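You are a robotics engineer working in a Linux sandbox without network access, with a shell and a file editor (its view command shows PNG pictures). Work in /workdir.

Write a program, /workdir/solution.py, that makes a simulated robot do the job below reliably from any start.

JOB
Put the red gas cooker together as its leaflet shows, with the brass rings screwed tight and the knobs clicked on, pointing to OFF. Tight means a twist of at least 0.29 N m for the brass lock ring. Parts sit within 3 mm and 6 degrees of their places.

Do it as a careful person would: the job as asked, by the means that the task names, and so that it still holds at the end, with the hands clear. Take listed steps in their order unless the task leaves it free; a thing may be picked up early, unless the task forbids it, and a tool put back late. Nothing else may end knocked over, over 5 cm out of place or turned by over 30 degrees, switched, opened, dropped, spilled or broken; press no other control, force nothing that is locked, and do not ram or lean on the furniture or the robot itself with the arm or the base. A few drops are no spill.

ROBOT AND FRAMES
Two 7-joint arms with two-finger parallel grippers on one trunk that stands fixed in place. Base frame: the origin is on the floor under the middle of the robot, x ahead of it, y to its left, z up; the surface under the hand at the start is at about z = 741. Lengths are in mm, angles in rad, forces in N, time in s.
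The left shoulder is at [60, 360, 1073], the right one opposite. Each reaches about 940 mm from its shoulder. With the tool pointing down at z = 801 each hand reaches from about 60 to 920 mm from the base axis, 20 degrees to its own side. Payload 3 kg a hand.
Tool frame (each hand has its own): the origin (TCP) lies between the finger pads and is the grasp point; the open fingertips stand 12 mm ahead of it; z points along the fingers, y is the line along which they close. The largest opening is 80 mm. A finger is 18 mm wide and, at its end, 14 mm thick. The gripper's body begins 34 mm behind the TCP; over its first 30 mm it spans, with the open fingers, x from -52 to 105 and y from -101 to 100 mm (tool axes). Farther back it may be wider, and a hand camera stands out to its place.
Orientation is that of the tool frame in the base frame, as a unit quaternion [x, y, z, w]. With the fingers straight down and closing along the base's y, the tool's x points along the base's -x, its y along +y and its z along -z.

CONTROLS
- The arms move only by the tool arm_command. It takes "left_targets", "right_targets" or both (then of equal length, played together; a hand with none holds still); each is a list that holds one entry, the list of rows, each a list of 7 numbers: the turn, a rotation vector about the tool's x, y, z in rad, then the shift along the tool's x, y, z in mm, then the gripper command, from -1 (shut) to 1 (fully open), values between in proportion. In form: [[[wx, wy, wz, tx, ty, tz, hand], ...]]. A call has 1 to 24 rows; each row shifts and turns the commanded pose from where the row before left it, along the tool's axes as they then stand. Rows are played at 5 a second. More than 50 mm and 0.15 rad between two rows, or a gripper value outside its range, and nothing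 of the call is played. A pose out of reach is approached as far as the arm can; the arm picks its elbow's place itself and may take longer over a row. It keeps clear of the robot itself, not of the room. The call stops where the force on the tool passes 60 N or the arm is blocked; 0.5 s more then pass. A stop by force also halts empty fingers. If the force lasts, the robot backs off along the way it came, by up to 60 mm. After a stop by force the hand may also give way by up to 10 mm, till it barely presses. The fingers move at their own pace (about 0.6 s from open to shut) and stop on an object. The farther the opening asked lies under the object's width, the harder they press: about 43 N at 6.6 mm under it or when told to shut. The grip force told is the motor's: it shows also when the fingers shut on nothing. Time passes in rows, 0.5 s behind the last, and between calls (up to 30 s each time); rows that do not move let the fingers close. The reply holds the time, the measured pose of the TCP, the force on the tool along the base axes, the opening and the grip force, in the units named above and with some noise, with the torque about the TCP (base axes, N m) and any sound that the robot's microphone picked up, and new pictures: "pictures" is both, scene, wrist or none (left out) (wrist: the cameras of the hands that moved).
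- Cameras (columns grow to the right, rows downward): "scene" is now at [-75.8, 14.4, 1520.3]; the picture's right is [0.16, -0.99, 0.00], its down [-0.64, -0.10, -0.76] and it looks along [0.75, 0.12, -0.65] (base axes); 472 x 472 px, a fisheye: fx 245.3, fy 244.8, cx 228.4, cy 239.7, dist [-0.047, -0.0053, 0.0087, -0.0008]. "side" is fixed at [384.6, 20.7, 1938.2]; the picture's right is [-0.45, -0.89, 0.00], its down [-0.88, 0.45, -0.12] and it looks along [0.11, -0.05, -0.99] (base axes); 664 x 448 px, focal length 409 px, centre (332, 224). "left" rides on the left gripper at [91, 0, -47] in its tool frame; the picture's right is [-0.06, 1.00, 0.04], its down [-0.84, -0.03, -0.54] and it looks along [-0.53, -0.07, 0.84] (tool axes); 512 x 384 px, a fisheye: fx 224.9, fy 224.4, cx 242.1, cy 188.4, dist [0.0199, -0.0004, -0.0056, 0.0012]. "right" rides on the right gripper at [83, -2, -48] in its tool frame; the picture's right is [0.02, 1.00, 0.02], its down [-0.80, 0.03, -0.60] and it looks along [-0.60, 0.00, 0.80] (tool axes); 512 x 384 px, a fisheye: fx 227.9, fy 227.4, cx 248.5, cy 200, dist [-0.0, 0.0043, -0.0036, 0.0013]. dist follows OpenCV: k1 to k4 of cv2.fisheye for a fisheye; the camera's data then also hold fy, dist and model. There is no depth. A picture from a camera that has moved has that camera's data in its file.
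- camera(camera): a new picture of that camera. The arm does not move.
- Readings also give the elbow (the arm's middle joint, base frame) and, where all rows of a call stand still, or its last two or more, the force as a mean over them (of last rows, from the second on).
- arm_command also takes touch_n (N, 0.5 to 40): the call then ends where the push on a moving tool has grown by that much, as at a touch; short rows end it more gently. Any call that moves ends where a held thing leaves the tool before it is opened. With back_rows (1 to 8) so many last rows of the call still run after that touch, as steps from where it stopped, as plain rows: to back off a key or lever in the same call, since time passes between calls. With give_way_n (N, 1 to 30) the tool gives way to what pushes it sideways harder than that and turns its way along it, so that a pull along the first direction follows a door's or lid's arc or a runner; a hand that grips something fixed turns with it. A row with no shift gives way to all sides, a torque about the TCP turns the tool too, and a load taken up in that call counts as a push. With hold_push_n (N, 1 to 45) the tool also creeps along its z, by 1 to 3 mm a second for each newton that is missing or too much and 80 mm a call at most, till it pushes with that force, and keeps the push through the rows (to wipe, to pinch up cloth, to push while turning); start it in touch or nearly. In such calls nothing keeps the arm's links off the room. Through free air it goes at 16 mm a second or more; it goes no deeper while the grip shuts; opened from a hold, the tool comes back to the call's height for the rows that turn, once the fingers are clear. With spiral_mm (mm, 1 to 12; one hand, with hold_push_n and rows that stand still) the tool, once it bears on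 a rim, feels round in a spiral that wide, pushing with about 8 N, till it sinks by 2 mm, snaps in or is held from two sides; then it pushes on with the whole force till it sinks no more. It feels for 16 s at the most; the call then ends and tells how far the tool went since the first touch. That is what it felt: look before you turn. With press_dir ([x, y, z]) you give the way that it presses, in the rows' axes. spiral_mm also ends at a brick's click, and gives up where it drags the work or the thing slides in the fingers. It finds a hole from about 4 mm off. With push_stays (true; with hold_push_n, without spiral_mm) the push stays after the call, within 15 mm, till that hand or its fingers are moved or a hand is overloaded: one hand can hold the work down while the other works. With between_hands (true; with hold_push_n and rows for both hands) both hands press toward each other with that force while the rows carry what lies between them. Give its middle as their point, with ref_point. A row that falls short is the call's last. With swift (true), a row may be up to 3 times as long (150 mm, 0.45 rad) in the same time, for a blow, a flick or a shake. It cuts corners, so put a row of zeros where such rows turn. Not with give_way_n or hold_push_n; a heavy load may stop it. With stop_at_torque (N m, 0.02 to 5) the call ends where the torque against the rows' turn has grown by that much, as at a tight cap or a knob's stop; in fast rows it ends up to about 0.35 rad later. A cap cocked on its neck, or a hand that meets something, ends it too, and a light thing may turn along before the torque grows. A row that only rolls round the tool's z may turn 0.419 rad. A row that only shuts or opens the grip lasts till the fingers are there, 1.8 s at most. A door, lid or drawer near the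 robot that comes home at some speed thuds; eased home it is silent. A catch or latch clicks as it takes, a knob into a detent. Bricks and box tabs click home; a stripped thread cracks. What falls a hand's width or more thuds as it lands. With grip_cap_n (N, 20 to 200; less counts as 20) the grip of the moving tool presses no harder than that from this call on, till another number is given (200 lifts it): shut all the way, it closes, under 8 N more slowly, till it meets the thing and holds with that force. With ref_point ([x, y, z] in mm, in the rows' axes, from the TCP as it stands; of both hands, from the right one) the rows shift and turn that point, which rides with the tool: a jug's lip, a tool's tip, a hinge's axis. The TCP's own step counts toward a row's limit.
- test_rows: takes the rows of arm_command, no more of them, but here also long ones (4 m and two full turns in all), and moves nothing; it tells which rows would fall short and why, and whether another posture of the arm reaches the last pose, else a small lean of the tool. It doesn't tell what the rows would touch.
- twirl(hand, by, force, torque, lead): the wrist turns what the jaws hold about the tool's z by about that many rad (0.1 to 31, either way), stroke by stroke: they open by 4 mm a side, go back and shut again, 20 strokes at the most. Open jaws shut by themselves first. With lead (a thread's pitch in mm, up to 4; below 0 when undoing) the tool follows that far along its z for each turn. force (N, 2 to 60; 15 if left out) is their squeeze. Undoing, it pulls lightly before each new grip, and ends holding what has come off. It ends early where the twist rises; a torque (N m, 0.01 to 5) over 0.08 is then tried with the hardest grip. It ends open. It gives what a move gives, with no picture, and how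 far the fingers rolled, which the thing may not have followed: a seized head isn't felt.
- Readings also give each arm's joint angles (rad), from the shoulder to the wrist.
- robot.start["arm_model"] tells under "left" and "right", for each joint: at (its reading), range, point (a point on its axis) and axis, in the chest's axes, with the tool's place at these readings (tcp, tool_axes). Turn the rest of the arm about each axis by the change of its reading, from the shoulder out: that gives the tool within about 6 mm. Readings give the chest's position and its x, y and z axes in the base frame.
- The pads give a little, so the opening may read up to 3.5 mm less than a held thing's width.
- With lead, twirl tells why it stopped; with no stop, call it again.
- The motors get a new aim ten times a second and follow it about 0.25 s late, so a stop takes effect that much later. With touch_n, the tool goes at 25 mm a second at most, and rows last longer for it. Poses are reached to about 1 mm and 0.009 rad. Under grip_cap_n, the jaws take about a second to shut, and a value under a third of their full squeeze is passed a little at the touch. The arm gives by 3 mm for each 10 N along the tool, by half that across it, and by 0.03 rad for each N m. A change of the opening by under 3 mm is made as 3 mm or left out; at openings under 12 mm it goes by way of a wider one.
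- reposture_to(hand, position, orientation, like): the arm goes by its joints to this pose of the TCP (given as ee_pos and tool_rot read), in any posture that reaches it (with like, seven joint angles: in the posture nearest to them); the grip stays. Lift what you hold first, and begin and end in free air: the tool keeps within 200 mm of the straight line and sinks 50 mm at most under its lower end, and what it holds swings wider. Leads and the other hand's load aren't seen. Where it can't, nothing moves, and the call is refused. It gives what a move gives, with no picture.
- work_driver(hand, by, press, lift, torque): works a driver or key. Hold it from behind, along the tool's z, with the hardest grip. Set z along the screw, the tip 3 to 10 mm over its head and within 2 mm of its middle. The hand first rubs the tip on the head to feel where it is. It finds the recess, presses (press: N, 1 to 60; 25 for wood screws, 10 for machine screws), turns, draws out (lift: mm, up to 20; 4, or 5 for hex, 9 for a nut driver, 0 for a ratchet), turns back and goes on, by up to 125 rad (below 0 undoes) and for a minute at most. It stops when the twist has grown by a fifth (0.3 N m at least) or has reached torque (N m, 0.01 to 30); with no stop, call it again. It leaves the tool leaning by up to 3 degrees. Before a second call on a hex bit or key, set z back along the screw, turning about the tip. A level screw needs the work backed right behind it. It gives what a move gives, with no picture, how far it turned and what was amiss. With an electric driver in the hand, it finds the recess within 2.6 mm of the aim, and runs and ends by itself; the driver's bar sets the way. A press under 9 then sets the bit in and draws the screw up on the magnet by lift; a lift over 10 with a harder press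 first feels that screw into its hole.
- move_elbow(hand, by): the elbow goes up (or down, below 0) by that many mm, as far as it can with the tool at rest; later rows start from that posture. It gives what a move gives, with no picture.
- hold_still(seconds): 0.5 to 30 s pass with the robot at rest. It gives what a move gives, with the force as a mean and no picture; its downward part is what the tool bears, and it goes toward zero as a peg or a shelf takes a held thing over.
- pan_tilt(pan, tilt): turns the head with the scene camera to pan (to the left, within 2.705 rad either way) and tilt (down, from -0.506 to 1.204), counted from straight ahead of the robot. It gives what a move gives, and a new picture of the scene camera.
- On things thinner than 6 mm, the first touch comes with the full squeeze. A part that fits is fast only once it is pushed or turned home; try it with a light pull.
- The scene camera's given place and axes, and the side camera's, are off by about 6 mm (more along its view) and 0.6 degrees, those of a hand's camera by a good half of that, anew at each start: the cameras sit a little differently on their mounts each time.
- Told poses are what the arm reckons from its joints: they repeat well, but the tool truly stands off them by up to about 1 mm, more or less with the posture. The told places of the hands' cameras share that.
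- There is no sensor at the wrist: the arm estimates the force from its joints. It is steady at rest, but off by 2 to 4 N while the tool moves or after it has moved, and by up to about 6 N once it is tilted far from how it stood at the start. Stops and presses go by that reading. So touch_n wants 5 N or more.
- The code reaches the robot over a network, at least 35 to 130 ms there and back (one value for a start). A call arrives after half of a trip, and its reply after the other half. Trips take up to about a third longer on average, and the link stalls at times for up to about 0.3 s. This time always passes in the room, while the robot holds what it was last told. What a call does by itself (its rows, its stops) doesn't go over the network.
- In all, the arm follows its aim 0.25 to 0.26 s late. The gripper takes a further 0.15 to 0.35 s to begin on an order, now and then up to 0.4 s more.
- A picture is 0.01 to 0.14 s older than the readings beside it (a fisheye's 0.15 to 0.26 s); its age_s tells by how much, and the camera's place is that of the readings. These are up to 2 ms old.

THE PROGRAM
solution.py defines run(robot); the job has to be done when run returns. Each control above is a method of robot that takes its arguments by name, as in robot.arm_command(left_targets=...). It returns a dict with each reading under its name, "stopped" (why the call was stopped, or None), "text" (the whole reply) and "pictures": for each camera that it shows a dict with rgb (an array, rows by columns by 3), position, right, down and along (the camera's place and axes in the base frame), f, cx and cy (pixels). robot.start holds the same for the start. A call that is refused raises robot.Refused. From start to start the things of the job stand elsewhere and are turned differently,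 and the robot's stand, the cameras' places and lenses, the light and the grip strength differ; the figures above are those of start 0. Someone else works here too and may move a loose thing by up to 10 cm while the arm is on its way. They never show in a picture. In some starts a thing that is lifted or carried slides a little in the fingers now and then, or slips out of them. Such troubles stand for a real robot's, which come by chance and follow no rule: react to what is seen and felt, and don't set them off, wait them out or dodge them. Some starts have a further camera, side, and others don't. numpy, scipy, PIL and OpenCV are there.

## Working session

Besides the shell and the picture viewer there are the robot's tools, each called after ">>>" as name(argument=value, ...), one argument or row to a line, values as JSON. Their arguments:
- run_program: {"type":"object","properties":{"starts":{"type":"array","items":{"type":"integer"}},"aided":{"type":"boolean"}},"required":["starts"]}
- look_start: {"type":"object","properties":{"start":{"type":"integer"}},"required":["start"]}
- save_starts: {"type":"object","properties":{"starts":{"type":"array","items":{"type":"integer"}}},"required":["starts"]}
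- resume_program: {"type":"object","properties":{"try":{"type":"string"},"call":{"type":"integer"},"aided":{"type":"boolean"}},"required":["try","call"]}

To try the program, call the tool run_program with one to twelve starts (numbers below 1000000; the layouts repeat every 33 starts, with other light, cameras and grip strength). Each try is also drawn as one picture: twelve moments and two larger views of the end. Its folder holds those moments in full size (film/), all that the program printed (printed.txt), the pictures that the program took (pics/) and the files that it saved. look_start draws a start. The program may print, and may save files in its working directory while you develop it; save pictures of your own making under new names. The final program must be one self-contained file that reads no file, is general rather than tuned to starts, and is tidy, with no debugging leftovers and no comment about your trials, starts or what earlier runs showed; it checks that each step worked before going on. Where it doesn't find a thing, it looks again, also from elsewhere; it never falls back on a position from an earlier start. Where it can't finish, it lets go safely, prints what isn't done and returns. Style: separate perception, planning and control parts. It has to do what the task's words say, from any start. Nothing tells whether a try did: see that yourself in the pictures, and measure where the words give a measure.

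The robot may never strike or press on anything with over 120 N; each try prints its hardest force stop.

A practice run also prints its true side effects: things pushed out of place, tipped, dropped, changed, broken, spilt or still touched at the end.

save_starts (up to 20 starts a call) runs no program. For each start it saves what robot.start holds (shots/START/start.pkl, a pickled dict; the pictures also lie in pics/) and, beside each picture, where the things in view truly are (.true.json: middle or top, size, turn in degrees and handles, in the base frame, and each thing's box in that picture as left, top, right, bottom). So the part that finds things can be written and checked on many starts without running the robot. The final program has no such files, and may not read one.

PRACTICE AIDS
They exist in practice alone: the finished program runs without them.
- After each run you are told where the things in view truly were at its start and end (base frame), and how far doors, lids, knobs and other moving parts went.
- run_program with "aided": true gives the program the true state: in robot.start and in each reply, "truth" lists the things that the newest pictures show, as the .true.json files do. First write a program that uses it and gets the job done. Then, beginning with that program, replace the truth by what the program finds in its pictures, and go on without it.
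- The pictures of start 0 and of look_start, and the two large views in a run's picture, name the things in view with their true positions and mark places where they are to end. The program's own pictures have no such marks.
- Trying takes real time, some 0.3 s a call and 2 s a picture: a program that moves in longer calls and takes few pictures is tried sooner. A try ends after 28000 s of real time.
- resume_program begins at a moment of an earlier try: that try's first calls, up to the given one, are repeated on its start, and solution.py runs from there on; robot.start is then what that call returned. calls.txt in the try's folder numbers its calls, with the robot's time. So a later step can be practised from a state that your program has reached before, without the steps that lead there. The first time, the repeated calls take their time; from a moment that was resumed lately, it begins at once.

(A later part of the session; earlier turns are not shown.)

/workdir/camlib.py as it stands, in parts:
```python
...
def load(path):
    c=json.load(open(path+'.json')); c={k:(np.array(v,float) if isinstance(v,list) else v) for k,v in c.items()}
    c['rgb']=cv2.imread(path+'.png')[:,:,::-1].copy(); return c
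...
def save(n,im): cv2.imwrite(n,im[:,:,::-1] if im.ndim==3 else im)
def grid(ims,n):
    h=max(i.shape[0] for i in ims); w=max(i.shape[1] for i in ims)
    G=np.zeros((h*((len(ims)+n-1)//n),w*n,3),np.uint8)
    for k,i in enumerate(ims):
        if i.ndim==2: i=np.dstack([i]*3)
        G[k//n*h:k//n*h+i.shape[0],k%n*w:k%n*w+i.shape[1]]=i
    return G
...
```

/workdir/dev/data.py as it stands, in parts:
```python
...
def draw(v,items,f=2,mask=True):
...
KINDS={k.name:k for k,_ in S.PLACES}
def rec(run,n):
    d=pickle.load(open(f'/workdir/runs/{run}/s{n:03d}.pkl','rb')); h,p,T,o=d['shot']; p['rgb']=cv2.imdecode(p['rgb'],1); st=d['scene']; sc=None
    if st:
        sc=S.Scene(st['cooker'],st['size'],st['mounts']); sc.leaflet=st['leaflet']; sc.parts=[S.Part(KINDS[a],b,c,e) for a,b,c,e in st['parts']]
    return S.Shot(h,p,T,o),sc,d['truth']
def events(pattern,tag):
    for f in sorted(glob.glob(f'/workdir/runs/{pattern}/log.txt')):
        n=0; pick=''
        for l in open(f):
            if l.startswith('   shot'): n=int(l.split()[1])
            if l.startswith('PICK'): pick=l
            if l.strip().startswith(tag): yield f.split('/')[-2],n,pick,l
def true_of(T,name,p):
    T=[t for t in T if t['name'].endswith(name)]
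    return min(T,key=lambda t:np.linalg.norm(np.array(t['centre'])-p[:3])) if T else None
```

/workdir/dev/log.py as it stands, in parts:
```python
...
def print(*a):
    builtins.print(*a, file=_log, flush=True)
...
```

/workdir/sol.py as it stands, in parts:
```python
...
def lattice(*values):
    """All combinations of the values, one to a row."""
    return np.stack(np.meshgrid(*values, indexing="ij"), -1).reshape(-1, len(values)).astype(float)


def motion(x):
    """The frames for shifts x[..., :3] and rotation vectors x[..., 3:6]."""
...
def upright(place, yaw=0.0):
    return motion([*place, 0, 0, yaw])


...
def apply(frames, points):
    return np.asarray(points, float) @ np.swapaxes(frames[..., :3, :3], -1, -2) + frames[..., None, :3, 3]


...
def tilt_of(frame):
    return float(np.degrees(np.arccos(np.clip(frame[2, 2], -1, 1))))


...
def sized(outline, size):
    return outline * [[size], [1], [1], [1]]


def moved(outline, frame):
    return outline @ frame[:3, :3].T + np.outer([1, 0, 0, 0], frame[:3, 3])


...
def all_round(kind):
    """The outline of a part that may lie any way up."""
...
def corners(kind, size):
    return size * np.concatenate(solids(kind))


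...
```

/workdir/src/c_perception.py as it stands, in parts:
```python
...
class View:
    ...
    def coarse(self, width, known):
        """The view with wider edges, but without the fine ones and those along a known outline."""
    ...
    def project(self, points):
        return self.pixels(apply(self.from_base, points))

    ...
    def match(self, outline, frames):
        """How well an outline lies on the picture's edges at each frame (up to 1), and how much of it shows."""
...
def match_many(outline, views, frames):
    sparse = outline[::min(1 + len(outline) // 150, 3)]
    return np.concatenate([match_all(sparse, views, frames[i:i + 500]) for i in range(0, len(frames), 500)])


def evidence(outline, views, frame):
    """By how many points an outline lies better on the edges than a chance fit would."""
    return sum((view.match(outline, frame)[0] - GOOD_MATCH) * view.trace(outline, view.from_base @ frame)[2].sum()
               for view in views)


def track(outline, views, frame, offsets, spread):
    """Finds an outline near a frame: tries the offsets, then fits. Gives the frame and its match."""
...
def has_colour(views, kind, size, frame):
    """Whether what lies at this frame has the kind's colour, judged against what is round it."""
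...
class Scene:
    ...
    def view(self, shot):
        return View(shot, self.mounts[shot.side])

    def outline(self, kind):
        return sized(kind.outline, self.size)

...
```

```bash
cd /workdir/dev && cat story.py | head -40; python story.py '028_*' 230 | cut -c1-420
```

```text
from data import *
import re, itertools
def vec(s): return np.array(s.split(),float)
short={'is not where it was':'gone','fell short of a pose':'short','was not found':'NOTFOUND','no hand can take':'NOHAND','met something':'met','fingers missed':'missed','bears on':'bears','slipped':'SLIP','over its seat':'stop','on its seat':'notseat','in the hand':'nothand','was stopped':'STOPPED'}
for f in sorted(glob.glob(f'/workdir/runs/{sys.argv[1]}/log.txt')):
    run=f.split('/')[-2]; n=0; out=[]; name=''; need=False; lines=[]; kind0=''
    for l in open(f):
        if l.startswith('   shot'): n=int(l.split()[1])
        if l.startswith('PICK'):
            name=' '.join(l[5:l.index('[')].split()[:-1])
            if name.split()[-1]!=kind0: lines.append((kind0,out)); out=[]; kind0=name.split()[-1]
            out.append('p')
        if l.startswith('  FORGET'): need=True; name=l[9:l.index('[')].strip()
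        if need and 'STOCK' in l:
            T={}
            for k in range(n-7,n+1):
                sh,sc,t=rec(run,k)
                if sh.tool[2,3]>980: T.update({tuple(u['centre']):u for u in t if u['name'].endswith(name)})
            if sh.tool[2,3]>980:
                others=[sc.middle(p) for p in sc.parts if p.kind.name==name]; need=False
                T=sorted(T.values(),key=lambda t:-min([np.linalg.norm(t['centre']-o) for o in others]+[1e3]))
                if T: t=T[0]; c=np.array(t['centre']); out.append('#%d@%.0f,%.0f,%.0f/T%d'%(n,*S.apply(np.linalg.inv(sc.cooker),[c])[0],t['tilt']))
                else: out.append('#%d@?'%n); c=np.zeros(3)
        if l.startswith('IDENT'):
            m=re.search(r'\] \[([^]]*)\] (T\d+) (\w+)',l)
            out.append('I%d(e%.0f,%s%s)'%(n,np.linalg.norm(vec(m.group(1))-c),m.group(2),',fit'*(m.group(3)=='fitted')) if m else 'i')
        if l.startswith('TROUBLE'): out.append('DROP' if 'dropped' in l else 'COOKER' if 'cooker is' in l else next((v for k,v in short.items() if k in l),l[8:40].strip()))
        if l.startswith(('SKIP','CRASH')): out.append(l[:5].strip())
    for k,o in lines+[(kind0,out)]:
        if set(o)-{'p'}: print(run[-2:],k[:5],' '.join(a+(str(m) if m>1 else '') for a,g in itertools.groupby(o) for m in [len(list(g))])[:int(sys.argv[2]) if sys.argv[2:] else 330])
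66 bowl p DROP #23@19,80,28/T28 I26(e1,T28) p2 DROP #39@-94,230,-45/T0 p
66 ring p missed p gone p2 DROP #60@-10,-68,24/T90 I63(e1,T90) p #72@-223,89,-45/T0 p DROP #81@-49,-14,7/T180 i5 NOTFOUND I107(e18,T20) p gone #116@-49,-15,7/T180 i2 I125(e1,T0) p
66 sprea p DROP #139@-161,-85,-41/T180 p DROP #148@-9,-69,21/T140 I151(e2,T138) p #160@-265,-80,-33/T90 I163(e0,T89) p #172@-286,34,-41/T0 p the large flame spreader lies up p #182@-263,-109,-41/T180 p the large flame spreader lies up p #1
67 sprea p DROP #41@-95,223,-41/T0 p DROP #50@-82,202,-41/T0 p gone #59@-82,202,-41/T0 p gone #68@-82,202,-41/T0 p2
67 cover p DROP #85@-8,-61,30/T36 I88(e2,T36) p #97@-233,135,-47/T0 p DROP #106@-161,15,-47/T180 p the small burner cover lies upsi p #116@-64,111,6/T180 I119(e1,T179) p #128@-63,111,6/T180 I131(e2,T178) p #140@-336,193,-47/T180 p the smal
69 bowl p DROP #23@1,250,-46/T0 p DROP #32@-5,241,-46/T0 p2
69 ring p2 SLIP #54@-365,-88,-47/T0 p DROP #63@-53,59,13/T19 I66(e1,T20) p #75@-316,-67,-47/T0 p DROP #84@-152,6,-47/T0 p
69 sprea p2 DROP #103@-11,-170,11/T0 I106(e1,T0) p DROP #115@5,-125,20/T150 I118(e2,T147) p #127@-262,-101,-34/T90 i3 I139(e282,T13) p gone #148@-263,-98,-33/T90 i5 NOTFOUND i3 I183(e368,T99) p gone #192@-264,-98,-33/T90 i3 I204(e1,T91) p 
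69 cover p DROP #226@-139,-38,-48/T180 p the small burner cover lies upsi p DROP #236@-124,1,-48/T0 p2
69 knob p2 DROP #257@-86,-21,13/T0 I260(e0,T0) p DROP #269@-183,20,-41/T0 p
69 stand p DROP #283@-1,-212,-1/T34 I286(e0,T33) p2 DROP #301@77,304,-24/T0 p
70 bowl p DROP #23@2,-13,11/T5 I26(e1,T5) p DROP #35@4,-18,11/T5 I38(e1,T0) p2
70 ring p DROP #56@-115,92,-33/T90 i I62(e1,T89) p #71@-337,132,-48/T0 p DROP #80@-49,109,15/T157 I83(e1,T25) p #92@-275,105,-48/T180 p2
70 sprea p DROP #112@0,69,29/T40 I115(e2,T34) p #124@-247,-36,-42/T0 p DROP #133@-169,14,-41/T171 i I139(e1,T169) p #148@-276,128,-25/T90 I151(e0,T89) p #160@-276,121,-42/T0 p2
70 cover p DROP #181@-62,13,7/T4 I184(e2,T0) p DROP #193@20,-88,43/T0 I196(e0,T0,fit) p
70 knob p DROP #211@-249,-95,-41/T0 p2
70 stand p SLIP #228@-62,329,-24/T0 p2 DROP #241@68,-180,-0/T36 I244(e1,T36) p DROP #253@63,-159,0/T36 i I259(e212,T36) p gone #268@63,-160,0/T36 i2 I277(e221,T43) p gone #286@63,-159,0/T36 i2 I295(e230,T42) p gone #304@61,-160,0/T36 i2 I3
71 bowl p DROP #23@6,-101,32/T31 I26(e1,T30) p DROP #35@19,-0,7/T0 I38(e1,T0) p2 short2
71 ring p DROP #57@-162,140,-45/T0 I60(e12,T49) p #69@-240,64,-52/T180 p DROP #78@? p2
71 sprea p DROP #97@-65,76,20/T16 I100(e2,T15) p #109@-281,79,-47/T0 p SLIP #118@-282,81,-46/T0 p DROP #127@? p the large flame spreader lies up p #137@-309,254,-46/T180 p the large flame spreader lies up p #147@-334,57,-46/T180 p the larg
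73 ring p DROP #33@-9,84,24/T45 I36(e1,T45) p #45@-368,119,-48/T0 p DROP #54@21,89,18/T0 I57(e2,T0,fit) p
73 sprea p2 DROP #78@-56,-108,11/T0 I81(e1,T0) p DROP #90@-49,-104,19/T25 I93(e2,T24) p #102@-359,118,-44/T0 p
73 cover p2 DROP #119@-12,-63,16/T23 I122(e1,T23) p #131@-383,114,-50/T0 p DROP #140@-151,-27,-50/T180 p the small burner cover lies upsi p #150@-66,-115,6/T180 I153(e1,T178) p #162@-70,116,6/T180 I165(e1,T178) p #174@-385,195,-50/T0 p
73 knob p DROP #187@-146,-39,-43/T0 p3
73 stand p3 DROP #207@-148,239,-24/T0 p DROP #216@-4,114,33/T2 I219(e1,T0) p COOKER #230@-6,114,33/T1 I233(e1,T0) p2
84 bowl p DROP #23@-115,-254,-53/T0 p DROP #32@13,-357,-26/T0 p2
84 ring p SLIP #51@-238,230,-53/T0 p DROP #60@-14,113,17/T18 I63(e0,T19) p #72@-406,66,-52/T0 p DROP #81@-71,90,7/T0 I84(e1,T0) p SLIP #93@-70,89,7/T0 I96(e0,T0) p2
84 sprea p2 DROP #119@-58,-26,19/T21 I122(e1,T21) p #131@-321,36,-47/T0 p
84 cover p2 DROP #149@-77,-92,5/T0 I152(e1,T0) p DROP #161@21,-94,46/T0 I164(e1,T0,fit)
84 knob p2 DROP #180@-99,-76,13/T0 I183(e1,T0) p DROP #192@-93,-70,13/T0 I195(e1,T0) p
84 stand p2 DROP #214@22,-95,32/T0 I217(e1,T0,fit)
85 bowl p DROP #23@-92,-246,-46/T0 p DROP #32@-21,273,-46/T0 p2
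85 ring p2 DROP #55@6,67,24/T50 I58(e1,T51) p #67@-333,-223,-46/T0 p
85 sprea p2 DROP #85@1,74,29/T42 I88(e1,T42) p #97@-399,-72,-43/T0 p DROP #106@18,85,31/T0 I109(e1,T0,fit)
85 cover p DROP #120@-124,32,-48/T0 p DROP #129@-49,-22,9/T10 I132(e1,T13) p #141@-338,-101,-48/T0 p2
85 stand p3 DROP #172@-228,-42,-23/T0 p DROP #181@-271,-24,-23/T180 I184(e16,T0) p missed p missed p missed p missed p missed p missed p missed p missed p missed p missed
86 bowl p2 DROP #27@-260,326,-47/T0 p DROP #36@-155,220,-40/T9 I39(e1,T9) p
86 ring p2 DROP #57@-5,-79,23/T48 I60(e0,T47) p #69@-312,-96,-47/T0 p
86 sprea p2 DROP #88@-66,-95,11/T0 I91(e1,T0) p DROP #100@-58,-94,11/T0 I103(e1,T0) p
86 cover p DROP #117@-153,-68,-48/T0 p DROP #126@-136,-67,-48/T0 p2
86 knob p2 DROP #147@-121,-37,-39/T90 I150(e6,T34) p gone #159@-122,-37,-39/T90 I162(e4,T40) p gone #171@-121,-38,-39/T90 I174(e7,T34) p gone #183@-121,-37,-39/T90 I186(e6,T35) p gone #195@-122,-36,-39/T90 I198(e7,T30) p gone #207@-121,-3
87 bowl p DROP #23@-25,-75,26/T22 I26(e1,T22) p DROP #35@15,13,11/T4 I38(e1,T0) p2
87 ring p DROP #57@-62,69,8/T4 I60(e1,T0) p DROP #69@2,-59,16/T18 I72(e1,T20) p #81@-372,-6,-53/T0 p2
87 cover p DROP #108@-185,-86,-47/T0 p the small burner cover lies upsi p met p met p met p met p #122@-75,-123,5/T180 I125(e1,T178) p #134@-375,81,-55/T180 p the small burner cover lies upsi p DROP #144@-121,-103,-40/T120 I147(e1,T119) p 
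```

```bash
cd /workdir && cat dev/show.sh; grep -n "^PICK large flame\|^PICK small flame" runs/028_start66/log.txt runs/028_start71/log.txt runs/028_start70/log.txt| cut -c10-170; bash dev/show.sh runs/028_start66 173 26 | cut -c1-200
```

```text
awk -v a="   shot $2" -v n=$3 '$0==a{f=1} f&&c++<n' /workdir/runs/$1/log.txt | grep -v "^   shot\|^Trouble" | sed 's/ q\[.*\]//; s/{.*}//' | cut -c1-${4:-170}; echo
start66/log.txt:654:PICK large flame spreader right [551.4 -170.4 758.2 -30.0 22.0 0.0] [773.0 39.7 829.9 20.5 22.0 0.0] 0.43 t 1136.3
start66/log.txt:692:PICK small flame spreader right [554.7 -17.5 757.3 -30.0 12.0 0.0] [745.9 -125.6 828.8 -29.6 12.0 -0.0] 0.33 t 1192.4
start66/log.txt:741:PICK small flame spreader right [719.6 -105.9 826.0 -40.0 -22.0 0.0] [480.0 -60.0 767.9 -150.0 40.0 0.0] 3.02 t 1264.7
start66/log.txt:788:PICK small flame spreader left [467.9 -72.9 760.2 210.0 -22.0 0.0] [460.0 40.0 762.8 150.0 52.0 0.0] 1.45 t 1369.0
start66/log.txt:823:PICK large flame spreader left [568.2 -95.0 759.5 0.0 22.0 -0.0] [773.3 39.6 829.6 0.4 22.0 0.0] 0.4 t 1428.1
start66/log.txt:833:PICK large flame spreader right [568.9 -96.2 754.8 -180.0 -12.0 0.0] [480.0 -100.0 768.5 -165.0 52.0 0.0] 2.57 t 1454.6
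start66/log.txt:869:PICK large flame spreader left [464.7 -103.2 759.2 -20.0 22.0 -0.0] [773.4 40.0 829.6 -19.6 22.0 0.0] 0.36 t 1515.1
start66/log.txt:879:PICK large flame spreader right [464.5 -103.3 757.5 10.0 -22.0 0.0] [480.0 -100.0 769.7 -135.0 52.0 0.0] 2.52 t 1548.8
start66/log.txt:915:PICK large flame spreader left [458.7 -118.3 758.9 -30.0 22.0 0.0] [773.3 40.4 829.6 -19.5 22.0 -0.0] 0.4 t 1616.8
start66/log.txt:925:PICK large flame spreader right [459.0 -117.3 757.3 10.0 -22.0 0.0] [480.0 -100.0 769.7 -135.0 52.0 0.0] 2.53 t 1644.2
start66/log.txt:961:PICK large flame spreader left [460.2 -115.2 759.0 -20.0 22.0 0.0] [773.7 39.4 829.5 -9.6 22.0 0.0] 0.39 t 1714.0
start66/log.txt:971:PICK large flame spreader right [459.6 -115.4 757.3 10.0 -22.0 0.0] [480.0 -100.0 769.7 -135.0 52.0 0.0] 2.53 t 1741.5
start66/log.txt:1007:PICK large flame spreader left [460.2 -116.6 758.9 -20.0 22.0 0.0] [773.7 39.9 829.5 -9.6 22.0 0.0] 0.39 t 1810.0
start66/log.txt:1017:PICK large flame spreader right [459.9 -115.4 757.2 10.0 -22.0 0.0] [480.0 -100.0 769.7 -135.0 52.0 0.0] 2.53 t 1835.9
start71/log.txt:521:PICK large flame spreader right [357.8 -191.5 762.9 -130.0 22.0 -0.0] [784.6 -97.9 844.5 -6.3 22.0 -0.0] 0.32 t 881.5
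start71/log.txt:570:PICK large flame spreader right [697.6 -106.8 820.6 -170.0 20.0 0.0] [480.0 -80.0 763.2 -165.0 40.0 0.0] 0.68 t 951.1
start71/log.txt:605:PICK large flame spreader right [481.5 -79.4 763.1 -130.0 22.0 0.0] [784.7 -97.9 843.9 -6.3 22.0 -0.0] 0.32 t 1020.5
start71/log.txt:639:PICK large flame spreader right [481.0 -79.3 763.2 -130.0 22.0 0.0] [784.7 -97.9 843.9 -6.3 22.0 -0.0] 0.32 t 1070.3
start71/log.txt:677:PICK large flame spreader right [592.7 -77.0 765.1 -120.0 0.0 10.0] [460.0 0.0 769.4 -120.0 0.0 0.0] 1.39 t 1136.5
start71/log.txt:687:PICK large flame spreader left [591.7 -78.4 767.4 110.0 -12.0 -10.0] [520.0 80.0 779.9 150.0 52.0 0.0] 3.38 t 1171.0
start71/log.txt:721:PICK large flame spreader right [473.8 97.1 763.9 20.0 22.0 0.0] [784.8 -98.0 843.8 3.7 22.0 0.0] 0.31 t 1222.8
start71/log.txt:730:PICK large flame spreader right [473.8 96.1 764.0 -170.0 -22.0 0.0] [480.0 -80.0 778.5 -165.0 52.0 0.0] 2.5 t 1237.7
start71/log.txt:765:PICK large flame spreader right [428.6 -96.3 764.1 -130.0 22.0 -0.0] [784.5 -98.2 843.8 -6.4 22.0 -0.0] 0.32 t 1302.0
start71/log.txt:775:PICK large flame spreader left [427.6 -96.9 764.2 90.0 -22.0 0.0] [520.0 80.0 778.5 150.0 52.0 0.0] 2.51 t 1327.2
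start71/log.txt:809:PICK large flame spreader right [483.0 115.2 763.9 30.0 22.0 0.0] [784.6 -98.1 843.8 13.7 22.0 0.0] 0.32 t 1378.9
start71/log.txt:818:PICK large flame spreader right [482.7 113.7 764.0 -100.0 -22.0 0.0] [480.0 -80.0 778.5 -165.0 52.0 0.0] 2.49 t 1395.5
start71/log.txt:853:PICK large flame spreader right [422.3 -90.7 764.1 -130.0 22.0 -0.0] [784.8 -98.1 844.0 -6.3 22.0 -0.0] 0.32 t 1459.4
start71/log.txt:863:PICK large flame spreader left [422.4 -89.4 764.1 170.0 -22.0 0.0] [520.0 80.0 778.5 165.0 52.0 0.0] 2.48 t 1483.7
start70/log.txt:607:PICK large flame spreader right [545.2 -100.5 770.0 -170.0 30.0 -0.0] [802.7 25.7 844.8 18.4 30.0 -0.0] 0.51 t 1053.1
start70/log.txt:658:PICK large flame spreader right [780.4 11.4 837.2 -150.0 -22.0 0.0] [520.0 -40.0 764.3 -150.0 20.0 0.0] 0.77 t 1148.9
start70/log.txt:694:PICK large flame spreader left [515.7 -41.9 769.9 -0.0 22.0 0.0] [802.8 26.7 844.4 -11.5 22.0 -0.0] 0.37 t 1211.2
start70/log.txt:756:PICK large flame spreader left [603.5 -8.5 762.4 130.0 -22.0 0.0] [520.0 120.0 774.6 165.0 52.0 0.0] 2.79 t 1329.2
start70/log.txt:802:PICK large flame spreader left [523.5 123.4 774.0 160.0 -12.0 0.0] [520.0 120.0 778.3 165.0 62.0 0.0] 0.92 t 1399.6
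start70/log.txt:837:PICK large flame spreader left [518.4 117.2 769.8 140.0 22.0 -0.0] [803.0 26.0 844.1 -11.5 22.0 -0.0] 0.4 t 1472.0
start70/log.txt:870:PICK small flame spreader right [442.8 45.6 763.1 -0.0 22.0 0.0] [767.5 -147.2 837.8 8.5 22.0 -0.0] 0.24 t 1510.6
awk: fatal: cannot open file `/workdir/runs/runs/028_start66/log.txt' for reading: No such file or directory
```

```bash
cd /workdir && grep -n "^PICK small burner" runs/028_start67/log.txt runs/028_start87/log.txt runs/028_start73/log.txt| cut -c10-170; bash dev/show.sh runs/028_start67 132 16 | cut -c1-200;  bash dev/show.sh runs/028_start73 166 16 | cut -c1-200
```

```text
start67/log.txt:462:PICK small burner cover right [525.1 -13.9 755.9 -150.0 22.0 -0.0] [762.2 -230.3 844.3 -1.8 22.0 0.0] 0.22 t 771.9
start67/log.txt:511:PICK small burner cover right [735.5 -204.0 825.4 -230.0 0.0 0.0] [520.0 0.0 756.3 -165.0 40.0 0.0] 0.67 t 842.0
start67/log.txt:546:PICK small burner cover right [518.0 -0.5 756.0 -170.0 22.0 -0.0] [762.4 -230.2 844.2 -2.1 22.0 0.0] 0.23 t 908.5
start67/log.txt:584:PICK small burner cover right [585.2 -124.0 756.2 -20.0 22.0 -0.0] [762.0 -230.3 844.1 -1.9 22.0 0.0] 0.2 t 967.7
start67/log.txt:593:PICK small burner cover right [585.6 -124.4 752.6 -200.0 -12.0 0.0] [682.6 -32.1 808.3 -180.0 -20.0 0.0] 3.65 t 980.5
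start67/log.txt:639:PICK small burner cover right [685.0 -32.4 804.6 -190.0 -12.0 0.0] [683.4 -32.1 808.3 -180.0 -20.0 0.0] 3.65 t 1055.8
start67/log.txt:686:PICK small burner cover left [685.8 -31.5 807.2 180.0 -42.0 0.0] [460.0 40.0 772.4 150.0 62.0 0.0] 2.84 t 1158.0
start67/log.txt:720:PICK small burner cover right [417.3 59.8 756.3 0.0 22.0 -0.0] [762.4 -230.6 844.1 -2.0 22.0 0.0] 0.22 t 1213.1
start67/log.txt:729:PICK small burner cover right [417.2 59.2 752.7 -80.0 -12.0 0.0] [683.2 -32.3 808.3 -180.0 -20.0 0.0] 3.7 t 1226.2
start67/log.txt:775:PICK small burner cover right [685.8 -32.0 804.6 -190.0 -50.0 0.0] [460.0 -40.0 761.0 -150.0 52.0 0.0] 2.87 t 1301.2
start67/log.txt:833:PICK small burner cover right [423.2 -66.4 756.3 -120.0 22.0 -0.0] [762.1 -230.5 844.1 -1.9 22.0 0.0] 0.2 t 1409.3
start67/log.txt:843:PICK small burner cover left [422.4 -66.6 752.7 140.0 -12.0 0.0] [682.7 -32.3 808.3 180.0 -20.0 0.0] 3.7 t 1431.3
start67/log.txt:889:PICK small burner cover left [684.2 -31.1 807.3 170.0 -42.0 0.0] [460.0 40.0 772.4 150.0 62.0 0.0] 2.92 t 1518.8
start87/log.txt:578:PICK small burner cover right [399.7 97.3 760.2 10.0 22.0 -0.0] [812.8 -120.8 861.1 -1.0 22.0 -0.0] 0.19 t 961.1
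start87/log.txt:617:PICK small burner cover right [604.2 -67.2 748.5 -220.0 0.0 -10.0] [520.0 0.0 757.6 -210.0 0.0 0.0] 1.61 t 1016.9
start87/log.txt:627:PICK small burner cover left [603.4 -66.0 751.9 140.0 -12.0 0.0] [719.6 101.8 820.5 165.0 -20.0 0.0] 4.42 t 1050.8
start87/log.txt:639:PICK small burner cover right [604.0 -64.3 751.9 -220.0 -12.0 0.0] [714.9 -148.0 820.5 -180.0 -20.0 0.0] 4.29 t 1077.9
start87/log.txt:650:PICK small burner cover right [603.4 -65.2 751.9 -220.0 -12.0 0.0] [714.9 -148.0 820.5 -180.0 -20.0 0.0] 4.74 t 1089.7
start87/log.txt:662:PICK small burner cover left [603.3 -65.2 754.9 110.0 -22.0 -10.0] [719.6 101.8 820.5 165.0 -20.0 0.0] 4.86 t 1122.3
start87/log.txt:674:PICK small burner cover right [604.2 -63.9 760.9 -100.0 0.0 10.0] [714.9 -148.0 822.9 -165.0 0.0 0.0] 4.55 t 1148.9
start87/log.txt:721:PICK small burner cover left [716.0 -146.5 818.5 190.0 -42.0 0.0] [460.0 40.0 776.6 150.0 62.0 0.0] 3.18 t 1237.6
start87/log.txt:755:PICK small burner cover right [419.0 61.6 760.5 0.0 22.0 -0.0] [812.4 -122.2 860.8 -1.0 22.0 -0.0] 0.2 t 1295.4
start87/log.txt:764:PICK small burner cover right [420.0 63.1 757.9 -100.0 -12.0 0.0] [715.0 -149.7 820.3 -165.0 -20.0 0.0] 3.68 t 1308.4
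start87/log.txt:813:PICK small burner cover right [669.1 -127.7 764.7 -0.0 20.0 0.0] [460.0 -40.0 776.6 -150.0 62.0 0.0] 3.13 t 1384.2
start87/log.txt:848:PICK small burner cover right [426.6 -66.6 760.6 -120.0 22.0 0.0] [812.4 -120.6 860.7 -1.1 22.0 -0.0] 0.18 t 1448.0
start87/log.txt:858:PICK small burner cover left [426.8 -65.5 757.9 140.0 -12.0 0.0] [719.9 101.9 820.1 165.0 -20.0 0.0] 3.67 t 1472.5
start87/log.txt:905:PICK small burner cover right [721.7 102.4 813.6 -170.0 -42.0 0.0] [460.0 -40.0 776.6 -150.0 62.0 0.0] 3.11 t 1561.4
start73/log.txt:680:PICK small burner cover right [548.6 20.8 758.0 -170.0 22.0 0.0] [834.5 -289.3 851.1 -6.5 22.0 0.0] 0.23 t 1160.3
start73/log.txt:729:PICK small burner cover right [805.1 -259.4 820.9 -20.0 20.0 10.0] [460.0 -40.0 758.6 -150.0 40.0 0.0] 1.68 t 1230.8
start73/log.txt:764:PICK small burner cover right [457.0 -41.3 758.0 -130.0 22.0 -0.0] [834.5 -289.2 851.0 -6.5 22.0 0.0] 0.19 t 1292.7
start73/log.txt:802:PICK small burner cover right [671.6 -208.0 758.6 -20.0 22.0 0.0] [835.2 -289.1 850.9 -6.2 22.0 0.0] 0.23 t 1354.1
start73/log.txt:811:PICK small burner cover right [672.0 -208.8 758.3 -180.0 -12.0 0.0] [743.2 -305.7 814.7 -180.0 -20.0 0.0] 3.86 t 1365.8
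start73/log.txt:857:PICK small burner cover right [746.6 -305.4 809.8 -180.0 -22.0 0.0] [769.3 -76.5 813.5 -180.0 -20.0 0.0] 3.8 t 1440.6
start73/log.txt:904:PICK small burner cover left [768.0 -76.0 809.7 170.0 -50.0 0.0] [460.0 40.0 774.7 150.0 62.0 0.0] 2.43 t 1544.8
start73/log.txt:938:PICK small burner cover right [464.6 39.5 757.9 0.0 22.0 -0.0] [834.7 -289.7 850.8 -6.4 22.0 -0.0] 0.19 t 1597.7

awk: fatal: cannot open file `/workdir/runs/runs/028_start67/log.txt' for reading: No such file or directory
awk: fatal: cannot open file `/workdir/runs/runs/028_start73/log.txt' for reading: No such file or directory
```

```bash
cd /workdir && f(){ sed -n "$2p" runs/$1/log.txt | grep -v "^   shot\|^Trouble" | sed 's/ q\[.*\]//; s/{.*}//' | cut -c1-150; echo; }; f 028_start66 879,894; f 028_start67 686,700; f 028_start73 904,917
```

```text
PICK large flame spreader right [464.5 -103.3 757.5 10.0 -22.0 0.0] [480.0 -100.0 769.7 -135.0 52.0 0.0] 2.52 t 1548.8
   1555.9 r to [464.5 -103.3 812.5 10.0 -22.0 0.0] e [1.0 0.2 -0.4 -0.6 -0.3 -0.1] F [1.8 -0.5 0.2] Tz -0.07 w 65.0/65  
  PART large flame spreader True [0.7] [0.1 0.4 0.0 0.0 0.0 0.0] 0.0 TRUE d[-0.6 -0.2 -21.9] yaw 149.0 tilt 180
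   1557.7 r to [464.6 -103.8 783.9 10.0 -22.0 0.0] e [1.1 -0.4 0.0 0.0 0.2 -0.1] F [0.8 -0.2 1.3] Tz 0.08 w 65.0/65   
   1559.9 r to [464.6 -103.8 757.5 10.0 -22.0 0.0] e [-0.1 0.6 -0.6 0.0 0.2 -0.1] F [1.0 -0.8 0.2] Tz 0.01 w 65.0/65   
   1561.8 r to [464.6 -103.8 757.5 10.0 -22.0 0.0] e [-0.1 0.6 -0.5 0.0 0.2 -0.1] F [0.9 -0.8 0.2] Tz 0.02 w 52.7/0   
   1563.1 r to [464.6 -103.8 757.5 10.0 -22.0 0.0] e [-0.1 0.6 -0.5 0.0 0.2 -0.1] F [0.9 -0.8 0.1] Tz 0.02 w 52.7/0   
   1564.4 r to [464.6 -103.8 787.5 10.0 -22.0 0.0] e [-0.2 0.3 -0.1 0.0 0.2 -0.1] F [1.7 -1.4 -0.7] Tz -0.25 w 52.7/0   
   1569.8 r to [480.0 -100.0 799.7 -135.0 52.0 0.0] e [-0.4 -0.4 0.4 0.6 0.1 -0.5] F [1.9 -1.0 -0.3] Tz -0.25 w 52.7/0  
   1573.3 r to [480.0 -100.0 768.7 -135.0 52.0 0.0] e [-0.4 -0.4 1.3 0.1 -0.2 -0.1] F [1.4 -0.8 1.4] Tz -0.08 w 52.7/0   stopped in row 13 (right hand
   1574.3 r to [479.6 -100.4 770.0 -134.9 51.8 -0.1] e [-0.1 0.0 0.0 0.0 0.0 0.0] F [1.2 -0.6 1.0] Tz -0.08 w 63.7/63   
   1575.8 r to [479.6 -100.4 795.0 -134.9 51.8 -0.1] e [-0.2 0.2 -0.3 -0.0 -0.1 0.1] F [1.7 -1.8 -2.0] Tz -0.52 w 63.7/63   
   1577.6 r to [479.4 -100.2 824.7 -134.9 51.7 -0.0] e [0.6 0.3 0.3 0.0 0.0 0.0] F [1.4 -1.7 -0.2] Tz -0.59 w 79.7/80   
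  FORGET large flame spreader [476.4 -103.6 768.2]
   1581.3 r to [430.0 -480.0 1060.0 -180.0 0.0 0.0] e [-0.5 -0.1 0.9 -0.1 0.2 0.3] F [1.0 0.2 -1.4] Tz -0.1 w 79.7/80  

PICK small burner cover left [685.8 -31.5 807.2 180.0 -42.0 0.0] [460.0 40.0 772.4 150.0 62.0 0.0] 2.84 t 1158.0
   1163.3 l to [685.8 -31.5 862.2 180.0 -42.0 0.0] e [-0.7 0.0 -0.5 0.2 0.2 0.4] F [-0.6 0.3 4.2] Tz -0.13 w 52.9/53  
  PART small burner cover True [0.68] [1.3 -2.9 -0.0 -0.0 0.0 0.0] -88.1 TRUE d[-1.9 0.5 -9.5] yaw -29.0 tilt 180
   1165.3 l to [688.8 -32.7 824.3 180.0 -42.0 0.0] e [0.6 -0.1 0.5 -0.2 0.1 -0.2] F [0.1 -0.2 3.1] Tz 0.06 w 52.9/53   
   1167.3 l to [688.8 -32.7 807.2 180.0 -42.0 0.0] e [-0.7 0.1 0.3 -0.2 0.1 -0.2] F [-0.3 0.5 2.9] Tz 0.04 w 52.9/53   
   1169.0 l to [688.8 -32.7 807.2 180.0 -42.0 0.0] e [-0.7 0.1 0.3 -0.2 0.1 -0.2] F [-0.5 0.4 2.4] Tz 0.01 w 39.8/0   
   1170.3 l to [688.8 -32.7 807.2 180.0 -42.0 0.0] e [-0.7 0.1 0.3 -0.2 0.1 -0.2] F [-0.6 0.4 2.4] Tz 0.01 w 39.4/0   
   1171.7 l to [688.8 -32.7 837.2 180.0 -42.0 0.0] e [-0.7 0.5 0.2 -0.2 0.1 -0.2] F [0.0 0.4 1.4] Tz -0.19 w 39.4/0   
   1175.6 l to [460.0 40.0 802.4 150.0 62.0 0.0] e [0.9 -1.8 -0.1 0.7 -0.1 -0.3] F [2.6 -0.9 1.2] Tz -0.1 w 39.4/0  
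   1178.8 l to [460.0 40.0 771.4 150.0 62.0 0.0] e [-0.2 0.2 0.3 0.3 -0.1 -0.3] F [1.8 -1.1 1.1] Tz 0.01 w 39.4/0   
   1179.9 l to [460.0 40.0 771.4 150.0 62.0 0.0] e [-0.3 0.2 0.3 -0.7 -0.1 0.7] F [1.9 -1.1 1.5] Tz -0.05 w 50.6/51   
   1181.5 l to [460.0 40.0 796.4 150.0 62.0 0.0] e [-0.3 0.3 -0.5 -0.7 -0.1 0.7] F [0.9 -0.4 1.4] Tz -0.07 w 50.6/51   
   1183.2 l to [459.7 40.3 825.9 149.3 61.9 0.7] e [0.2 0.1 1.0 0.0 0.0 0.0] F [1.2 -0.6 1.7] Tz -0.27 w 79.6/80   
  FORGET small burner cover [451.2 45.0 774.9]

PICK small burner cover left [768.0 -76.0 809.7 170.0 -50.0 0.0] [460.0 40.0 774.7 150.0 62.0 0.0] 2.43 t 1544.8
   1550.6 l to [768.0 -76.0 864.7 170.0 -50.0 0.0] e [-1.1 0.3 -1.3 0.3 0.4 0.3] F [3.3 0.6 1.9] Tz -0.27 w 54.0/54  
  PART small burner cover True [0.7] [-1.1 -1.4 0.0 -0.0 0.0 0.0] -137.8 TRUE d[-0.8 0.1 -11.1] yaw 261.0 tilt 180
   1552.5 l to [769.8 -76.3 829.8 170.0 -50.0 0.0] e [0.3 0.3 -0.4 -0.3 -0.2 -0.4] F [1.5 0.7 4.0] Tz 0.01 w 54.0/54   
   1554.3 l to [769.8 -76.3 809.7 170.0 -50.0 0.0] e [-0.3 -1.0 2.2 0.1 -0.3 0.3] F [1.4 -2.2 3.7] Tz 0.01 w 54.0/54   
   1555.8 l to [769.8 -76.3 809.7 170.0 -50.0 0.0] e [0.4 -0.2 2.1 -0.1 0.0 -0.0] F [1.6 0.5 4.7] Tz -0.14 w 42.0/0   
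   1557.1 l to [769.8 -76.3 809.7 170.0 -50.0 0.0] e [0.5 -0.2 2.1 0.0 0.0 0.0] F [1.6 0.5 4.6] Tz -0.14 w 41.8/0   
   1558.6 l to [769.8 -76.3 839.7 170.0 -50.0 0.0] e [0.2 -0.1 0.4 0.0 0.0 0.0] F [2.9 0.3 1.1] Tz -0.22 w 41.8/0   
   1562.8 l to [460.0 40.0 804.7 150.0 62.0 0.0] e [0.4 0.1 0.7 -0.3 0.2 0.4] F [2.6 -4.1 0.9] Tz -0.3 w 41.8/0  
   1566.0 l to [460.0 40.0 773.7 150.0 62.0 0.0] e [-0.8 0.0 -0.1 -0.3 0.2 0.4] F [1.1 -2.5 0.2] Tz -0.25 w 41.8/0   
   1567.1 l to [460.0 40.0 773.7 150.0 62.0 0.0] e [-0.6 1.0 0.3 -0.0 -0.3 0.1] F [-0.9 -1.4 1.2] Tz -0.25 w 52.8/52   
   1568.7 l to [460.0 40.0 798.7 150.0 62.0 0.0] e [-0.7 0.5 0.4 -0.0 -0.3 0.1] F [0.9 -2.7 1.2] Tz -0.27 w 52.8/52   
   1570.5 l to [459.3 40.5 829.1 150.0 61.7 0.1] e [-0.1 -0.1 -0.6 -0.0 0.1 0.1] F [2.0 -3.8 0.0] Tz -0.4 w 79.7/80   
```

```bash
cd /workdir && grep -A0 "band\|^IDENT" runs/028_start86/log.txt | grep -B4 "IDENT knob" | head -20 | cut -c1-170; echo; grep "band\|^IDENT" runs/028_start70/log.txt | grep -B1 "IDENT pot" | cut -c1-190 | head -24; cat dev/t_one.py; cd dev; python t_one.py 028_start86:150 028_start70:256
```

```text
   band (75, 105) q 0.55 ev 13 T33 [649.9 -5.0 757.4] colour True
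   band (115, 145) q 0.52 ev 5 T130 [652.6 -3.7 756.9] colour True
   band (165, 180) q 0.52 ev 8 T127 [652.3 -3.1 758.0] colour True
--
IDENT knob [654.6 -2.8 749.8] [649.9 -4.5 756.1] T34 loose TRUE [('[653.0 -5.0 761.0]', 90), ('[703.0 -7.0 816.0]', 0)]
--
   band (75, 105) q 0.53 ev 9 T40 [650.5 -6.1 757.7] colour True
   band (115, 145) q 0.48 ev -7 T144 [648.4 -5.7 758.8] colour True
   band (165, 180) q 0.53 ev 9 T128 [652.1 -3.6 756.4] colour True
--
IDENT knob [652.4 -7.2 748.3] [650.5 -6.1 757.7] T40 loose TRUE [('[653.0 -5.0 761.0]', 90), ('[703.0 -7.0 816.0]', 0)]
--
   band (75, 105) q 0.54 ev 12 T127 [653.4 -3.0 755.8] colour True
   band (115, 145) q 0.51 ev 4 T129 [652.1 -3.6 755.8] colour True
   band (165, 180) q 0.54 ev 13 T127 [653.5 -2.8 755.2] colour True
--
IDENT knob [651.2 -6.9 747.6] [649.7 -4.5 754.8] T34 loose TRUE [('[653.0 -5.0 761.0]', 90), ('[703.0 -7.0 816.0]', 0)]
--
   band (75, 105) q 0.55 ev 15 T36 [650.0 -4.8 756.1] colour True
   band (115, 145) q 0.52 ev 8 T130 [652.4 -3.7 755.6] colour True

   band (0, 50) q 0.69 ev 152 T36 [797.3 -247.7 799.8] colour True
IDENT pot stand [787.4 -262.7 761.0] [797.3 -247.7 799.8] T36 loose TRUE [('[802.0 26.0 831.0]', 0), ('[798.0 -247.0 800.0]', 36)]
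   band (0, 50) q 0.40 ev -85 T41 [794.7 -229.3 799.3] colour True
IDENT pot stand [786.7 -256.7 760.0] False TRUE [('[802.0 26.0 831.0]', 0), ('[796.0 -225.0 800.0]', 36)]
   band (0, 50) q 0.04 ev -84 T36 [832.6 -39.7 897.1] colour True
IDENT pot stand [792.4 -143.2 794.6] [832.6 -39.7 897.1] T36 loose TRUE [('[802.0 26.0 831.0]', 0), ('[796.0 -225.0 800.0]', 36)]
   band (0, 50) q 0.09 ev -119 T42 [814.0 -191.4 910.9] colour True
IDENT pot stand [787.4 -252.1 762.7] False TRUE [('[802.0 26.0 831.0]', 0), ('[796.0 -225.0 800.0]', 36)]
   band (0, 50) q 0.08 ev -101 T42 [831.4 66.4 895.5] colour True
IDENT pot stand [821.4 -36.7 800.9] False TRUE [('[802.0 26.0 831.0]', 0), ('[796.0 -225.0 800.0]', 36)]
   band (0, 50) q 0.04 ev -14 T43 [831.9 -27.6 893.1] colour True
IDENT pot stand [795.6 -136.7 792.5] [831.9 -27.6 893.1] T43 loose TRUE [('[802.0 26.0 831.0]', 0), ('[796.0 -225.0 800.0]', 36)]
   band (0, 50) q 0.13 ev -116 T41 [807.2 -157.4 906.2] colour True
IDENT pot stand [781.8 -250.4 763.9] False TRUE [('[802.0 26.0 831.0]', 0), ('[796.0 -225.0 800.0]', 36)]
   band (0, 50) q 0.04 ev -128 T50 [830.7 38.7 896.4] colour True
IDENT pot stand [817.6 -26.4 802.2] False TRUE [('[802.0 26.0 831.0]', 0), ('[796.0 -225.0 800.0]', 36)]
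   band (0, 50) q 0.08 ev 10 T42 [833.7 -21.2 899.3] colour True
IDENT pot stand [798.9 -133.5 792.6] [833.7 -21.2 899.3] T42 loose TRUE [('[802.0 26.0 831.0]', 0), ('[796.0 -225.0 800.0]', 36)]
   band (0, 50) q 0.26 ev -187 T10 [774.0 -146.3 839.5] colour True
IDENT pot stand [788.5 -253.4 762.4] False TRUE [('[802.0 26.0 831.0]', 0), ('[796.0 -225.0 800.0]', 36)]
   band (0, 50) q 0.09 ev -133 T43 [783.0 -18.9 915.0] colour True
IDENT pot stand [825.7 -22.9 800.0] False TRUE [('[802.0 26.0 831.0]', 0), ('[796.0 -225.0 800.0]', 36)]
   band (0, 50) q 0.17 ev -36 T44 [815.6 -20.9 898.3] colour True
IDENT pot stand [785.7 -129.1 797.5] [815.6 -20.9 898.3] T44 loose TRUE [('[802.0 26.0 831.0]', 0), ('[796.0 -225.0 800.0]', 36)]
from data import *
ims=[]
for a in sys.argv[1:]:
    run,n=a.split(':'); n=int(n); l=[l for r,m,_,l in events(run,'IDENT') if m==n][0]; k=KINDS[l[6:l.index('[')].strip()]
    sh,sc,T=rec(run,n); spots=pickle.load(open(f'/workdir/runs/{run}/spots{n:03d}.pkl','rb')).astype(float); shots=[rec(run,n-i)[0] for i in range(3)]
    ok=sc.identify(shots,k,spots); p=sc.parts[-1]; o=S.sized(S.all_round(k),sc.size); print(l.strip()[:200]); print(ok,sc.middle(p).round(),round(S.tilt_of(p.frame)),p.state,[np.round(sc.view(s).match(o,p.frame),2) for s in shots])
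    for s in shots:
        v=sc.view(s); f=2.5 if k.barrel else 1.2; u=(f*v.project([sc.middle(p) if ok else spots.mean(0)])[0]).astype(int).clip(0,[int(512*f),int(384*f)])
        ims.append(cv2.copyMakeBorder(draw(v,[(o,p.frame)] if ok else [],f,False),170,170,190,190,0)[u[1]:u[1]+340,u[0]:u[0]+380])
save('/tmp/f.png',grid(ims,3))
IDENT knob [654.6 -2.8 749.8] [649.9 -4.5 756.1] T34 loose TRUE [('[653.0 -5.0 761.0]', 90), ('[703.0 -7.0 816.0]', 0)]
True [651.  -6. 758.] 40 loose [array([0.54, 1.  ]), array([0.58, 1.  ]), array([0.48, 1.  ])]
IDENT pot stand [786.7 -256.7 760.0] False TRUE [('[802.0 26.0 831.0]', 0), ('[796.0 -225.0 800.0]', 36)]
False [801.  27. 831.] 0 fitted [array([0.7 , 0.85]), array([0.6, 1. ]), array([0.62, 0.58])]
```

View /tmp/f.png

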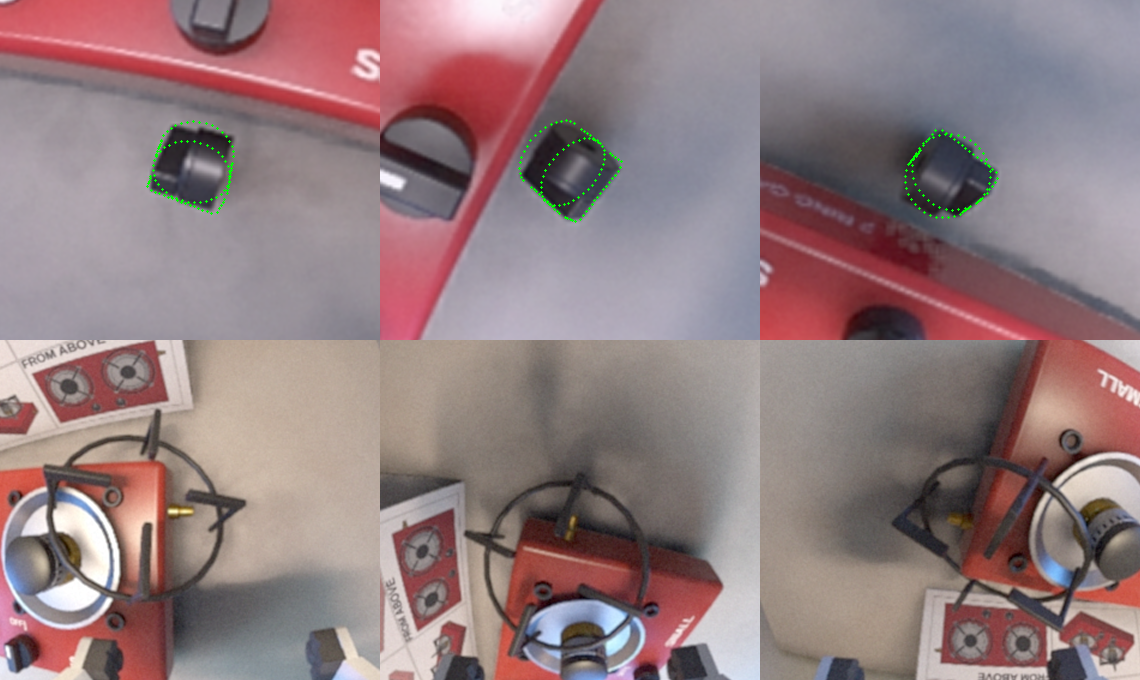

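```bash
cd /workdir/dev && cat t_id.py; (python t_id.py '028_*' 0 > /tmp/a0.txt &  python t_id.py '028_*' 1 > /tmp/a1.txt; wait); cat /tmp/a0.txt /tmp/a1.txt | cut -c1-150 | tail -50
```

```text
from data import *
E=list(events(sys.argv[1],'IDENT')); seen={}
for run,n,pick,l in E[int(sys.argv[2])::2]:
    name=l[6:l.index('[')].strip(); k=KINDS[name]; sh,sc,T=rec(run,n); spots=pickle.load(open(f'/workdir/runs/{run}/spots{n:03d}.pkl','rb')).astype(float)
    if sys.argv[3:] and k.family not in sys.argv[3]: continue
    others=[sc.middle(p) for p in sc.parts if p.kind is k]; T=sum((rec(run,n-i)[2] for i in range(3)),[])
    T=[t for t in T if t['name'].endswith(name) and all(np.linalg.norm(t['centre']-o)>9 for o in others) and np.linalg.norm(spots[:,:2]-t['centre'][:2],axis=1).min()<4]
    t=T[0] if T else None; key=(run,name,t and tuple(t['centre'])); seen[key]=seen.get(key,0)+1
    if seen[key]>2: continue
    ok=sc.identify([rec(run,n-i)[0] for i in range(3)],k,spots); p=sc.parts[-1]
    e=np.linalg.norm(sc.middle(p)-t['centre']) if ok and t else 99; dt=abs(S.tilt_of(p.frame)-(min(t['tilt'],180-t['tilt']) if k is S.RING else t['tilt'])) if t else 0
    print('.' if ok and e<4 and dt<7 else '-' if not ok and not t else f"\n{run[-2:]} {n} {name} true {t and t['tilt']} got {ok and round(S.tilt_of(p.frame))} e{e:.0f} ",end='',flush=True)
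.--
66 119 lock ring true 180 got False e99 ....
69 66 lock ring true None got 20 e99 .
69 133 small flame spreader true 90 got False e99 
69 139 small flame spreader true None got 13 e99 -....-..
70 256 pot stand true 36 got False e99 
70 271 pot stand true 36 got False e99 --.............
85 184 pot stand true 180 got 0 e16 .
86 103 small flame spreader true 0 got 8 e2 
86 162 knob true 90 got 31 e7 
86 186 knob true 90 got 31 e4 ...
66 63 lock ring true 90 got False e99 
66 87 lock ring true 180 got False e99 --......--...
70 62 lock ring true None got 89 e99 ....
70 259 pot stand true 36 got False e99 -.-...............
86 150 knob true 90 got 40 e4 ..
87 60 lock ring true None got 0 e99 ..
```

```bash
cd /workdir/dev && cat > t_true.py <<'EOF'
from data import *
from scipy.spatial.transform import Rotation as R
ims=[]
for a in sys.argv[1:]:
    run,n=a.split(':'); n=int(n); l=[l for r,m,_,l in events(run,'IDENT') if m==n][0]; k=KINDS[l[6:l.index('[')].strip()]
    sh,sc,T=rec(run,n); spots=pickle.load(open(f'/workdir/runs/{run}/spots{n:03d}.pkl','rb')).astype(float); shots=[rec(run,n-i)[0] for i in range(3)]
    t=true_of(sum((rec(run,n-i)[2] for i in range(3)),[]),k.name,spots.mean(0)); V=[sc.view(s) for s in shots]; o=S.sized(S.all_round(k),sc.size)
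    A=S.lattice(np.arange(0,360,5),[t['tilt']],np.arange(0,k.period or 1,5)); F=S.motion(np.c_[0*A+t['centre'],R.from_euler('ZYZ',A,True).as_rotvec(degrees=True)])@S.upright([0,0,-sc.size*k.height/2])
    q=S.match_many(o,V,F); F,q2=S.track(o,V,F[q.argmax()],np.zeros((1,6)),[3,3,3,6,6,6])
    known=np.concatenate([S.moved(S.sized(np.r_[S.COOKER_OUTLINE,S.COOKER_RIM],sc.size),sc.cooker)]+[S.moved(sc.outline(p.kind),p.frame) for p in sc.parts])
    print(a,k.name,round(q.max(),2),round(q2,2),round(S.tilt_of(F)),[np.round(v.match(o,F),2) for v in V],'coarse',[round(float(v.coarse(1+k.radius/40,known).match(o,F)[0]),2) for v in V],'ev',round(S.evidence(o,V,F)),S.has_colour(V,k,sc.size,F),'low',round(S.apply(F,S.corners(k,sc.size))[:,2].min()-sc.table,1),'spots',(np.linalg.norm(spots[:,:2]-t['centre'][:2],axis=1)<5).sum())
    for v in V:
        f=3 if k.barrel else 1.2; u=(f*v.project([t['centre']])[0]).astype(int).clip(0,[int(512*f),int(384*f)])
        ims.append(cv2.copyMakeBorder(draw(v,[(o,F)],f,False),110,110,130,130,0)[u[1]:u[1]+220,u[0]:u[0]+260])
save('/tmp/f.png',grid(ims,3))
EOF
python t_true.py 028_start86:150 028_start70:256 028_start66:119 028_start69:133 028_start66:63
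```

```text
028_start86:150 knob 0.59 0.58 91 [array([0.6, 1. ]), array([0.63, 1.  ]), array([0.51, 1.  ])] coarse [0.47, 0.52, 0.41] ev 28 True low -1.2 spots 425
028_start70:256 pot stand 0.58 0.64 35 [array([0.67, 1.  ]), array([0.65, 1.  ]), array([0.62, 1.  ])] coarse [0.43, 0.32, 0.31] ev 118 True low -1.9 spots 76
028_start66:119 lock ring 0.84 0.82 179 [array([0.79, 1.  ]), array([0.85, 1.  ]), array([0.84, 1.  ])] coarse [0.66, 0.74, 0.73] ev 125 True low 52.1 spots 69
028_start69:133 small flame spreader 0.5 0.49 90 [array([0.52, 1.  ]), array([0.48, 1.  ]), array([0.47, 1.  ])] coarse [0.34, 0.32, 0.3] ev -3 True low -1.8 spots 507
028_start66:63 lock ring 0.68 0.66 90 [array([0.62, 1.  ]), array([0.64, 1.  ]), array([0.71, 1.  ])] coarse [0.55, 0.36, 0.49] ev 48 True low 55.0 spots 68
```

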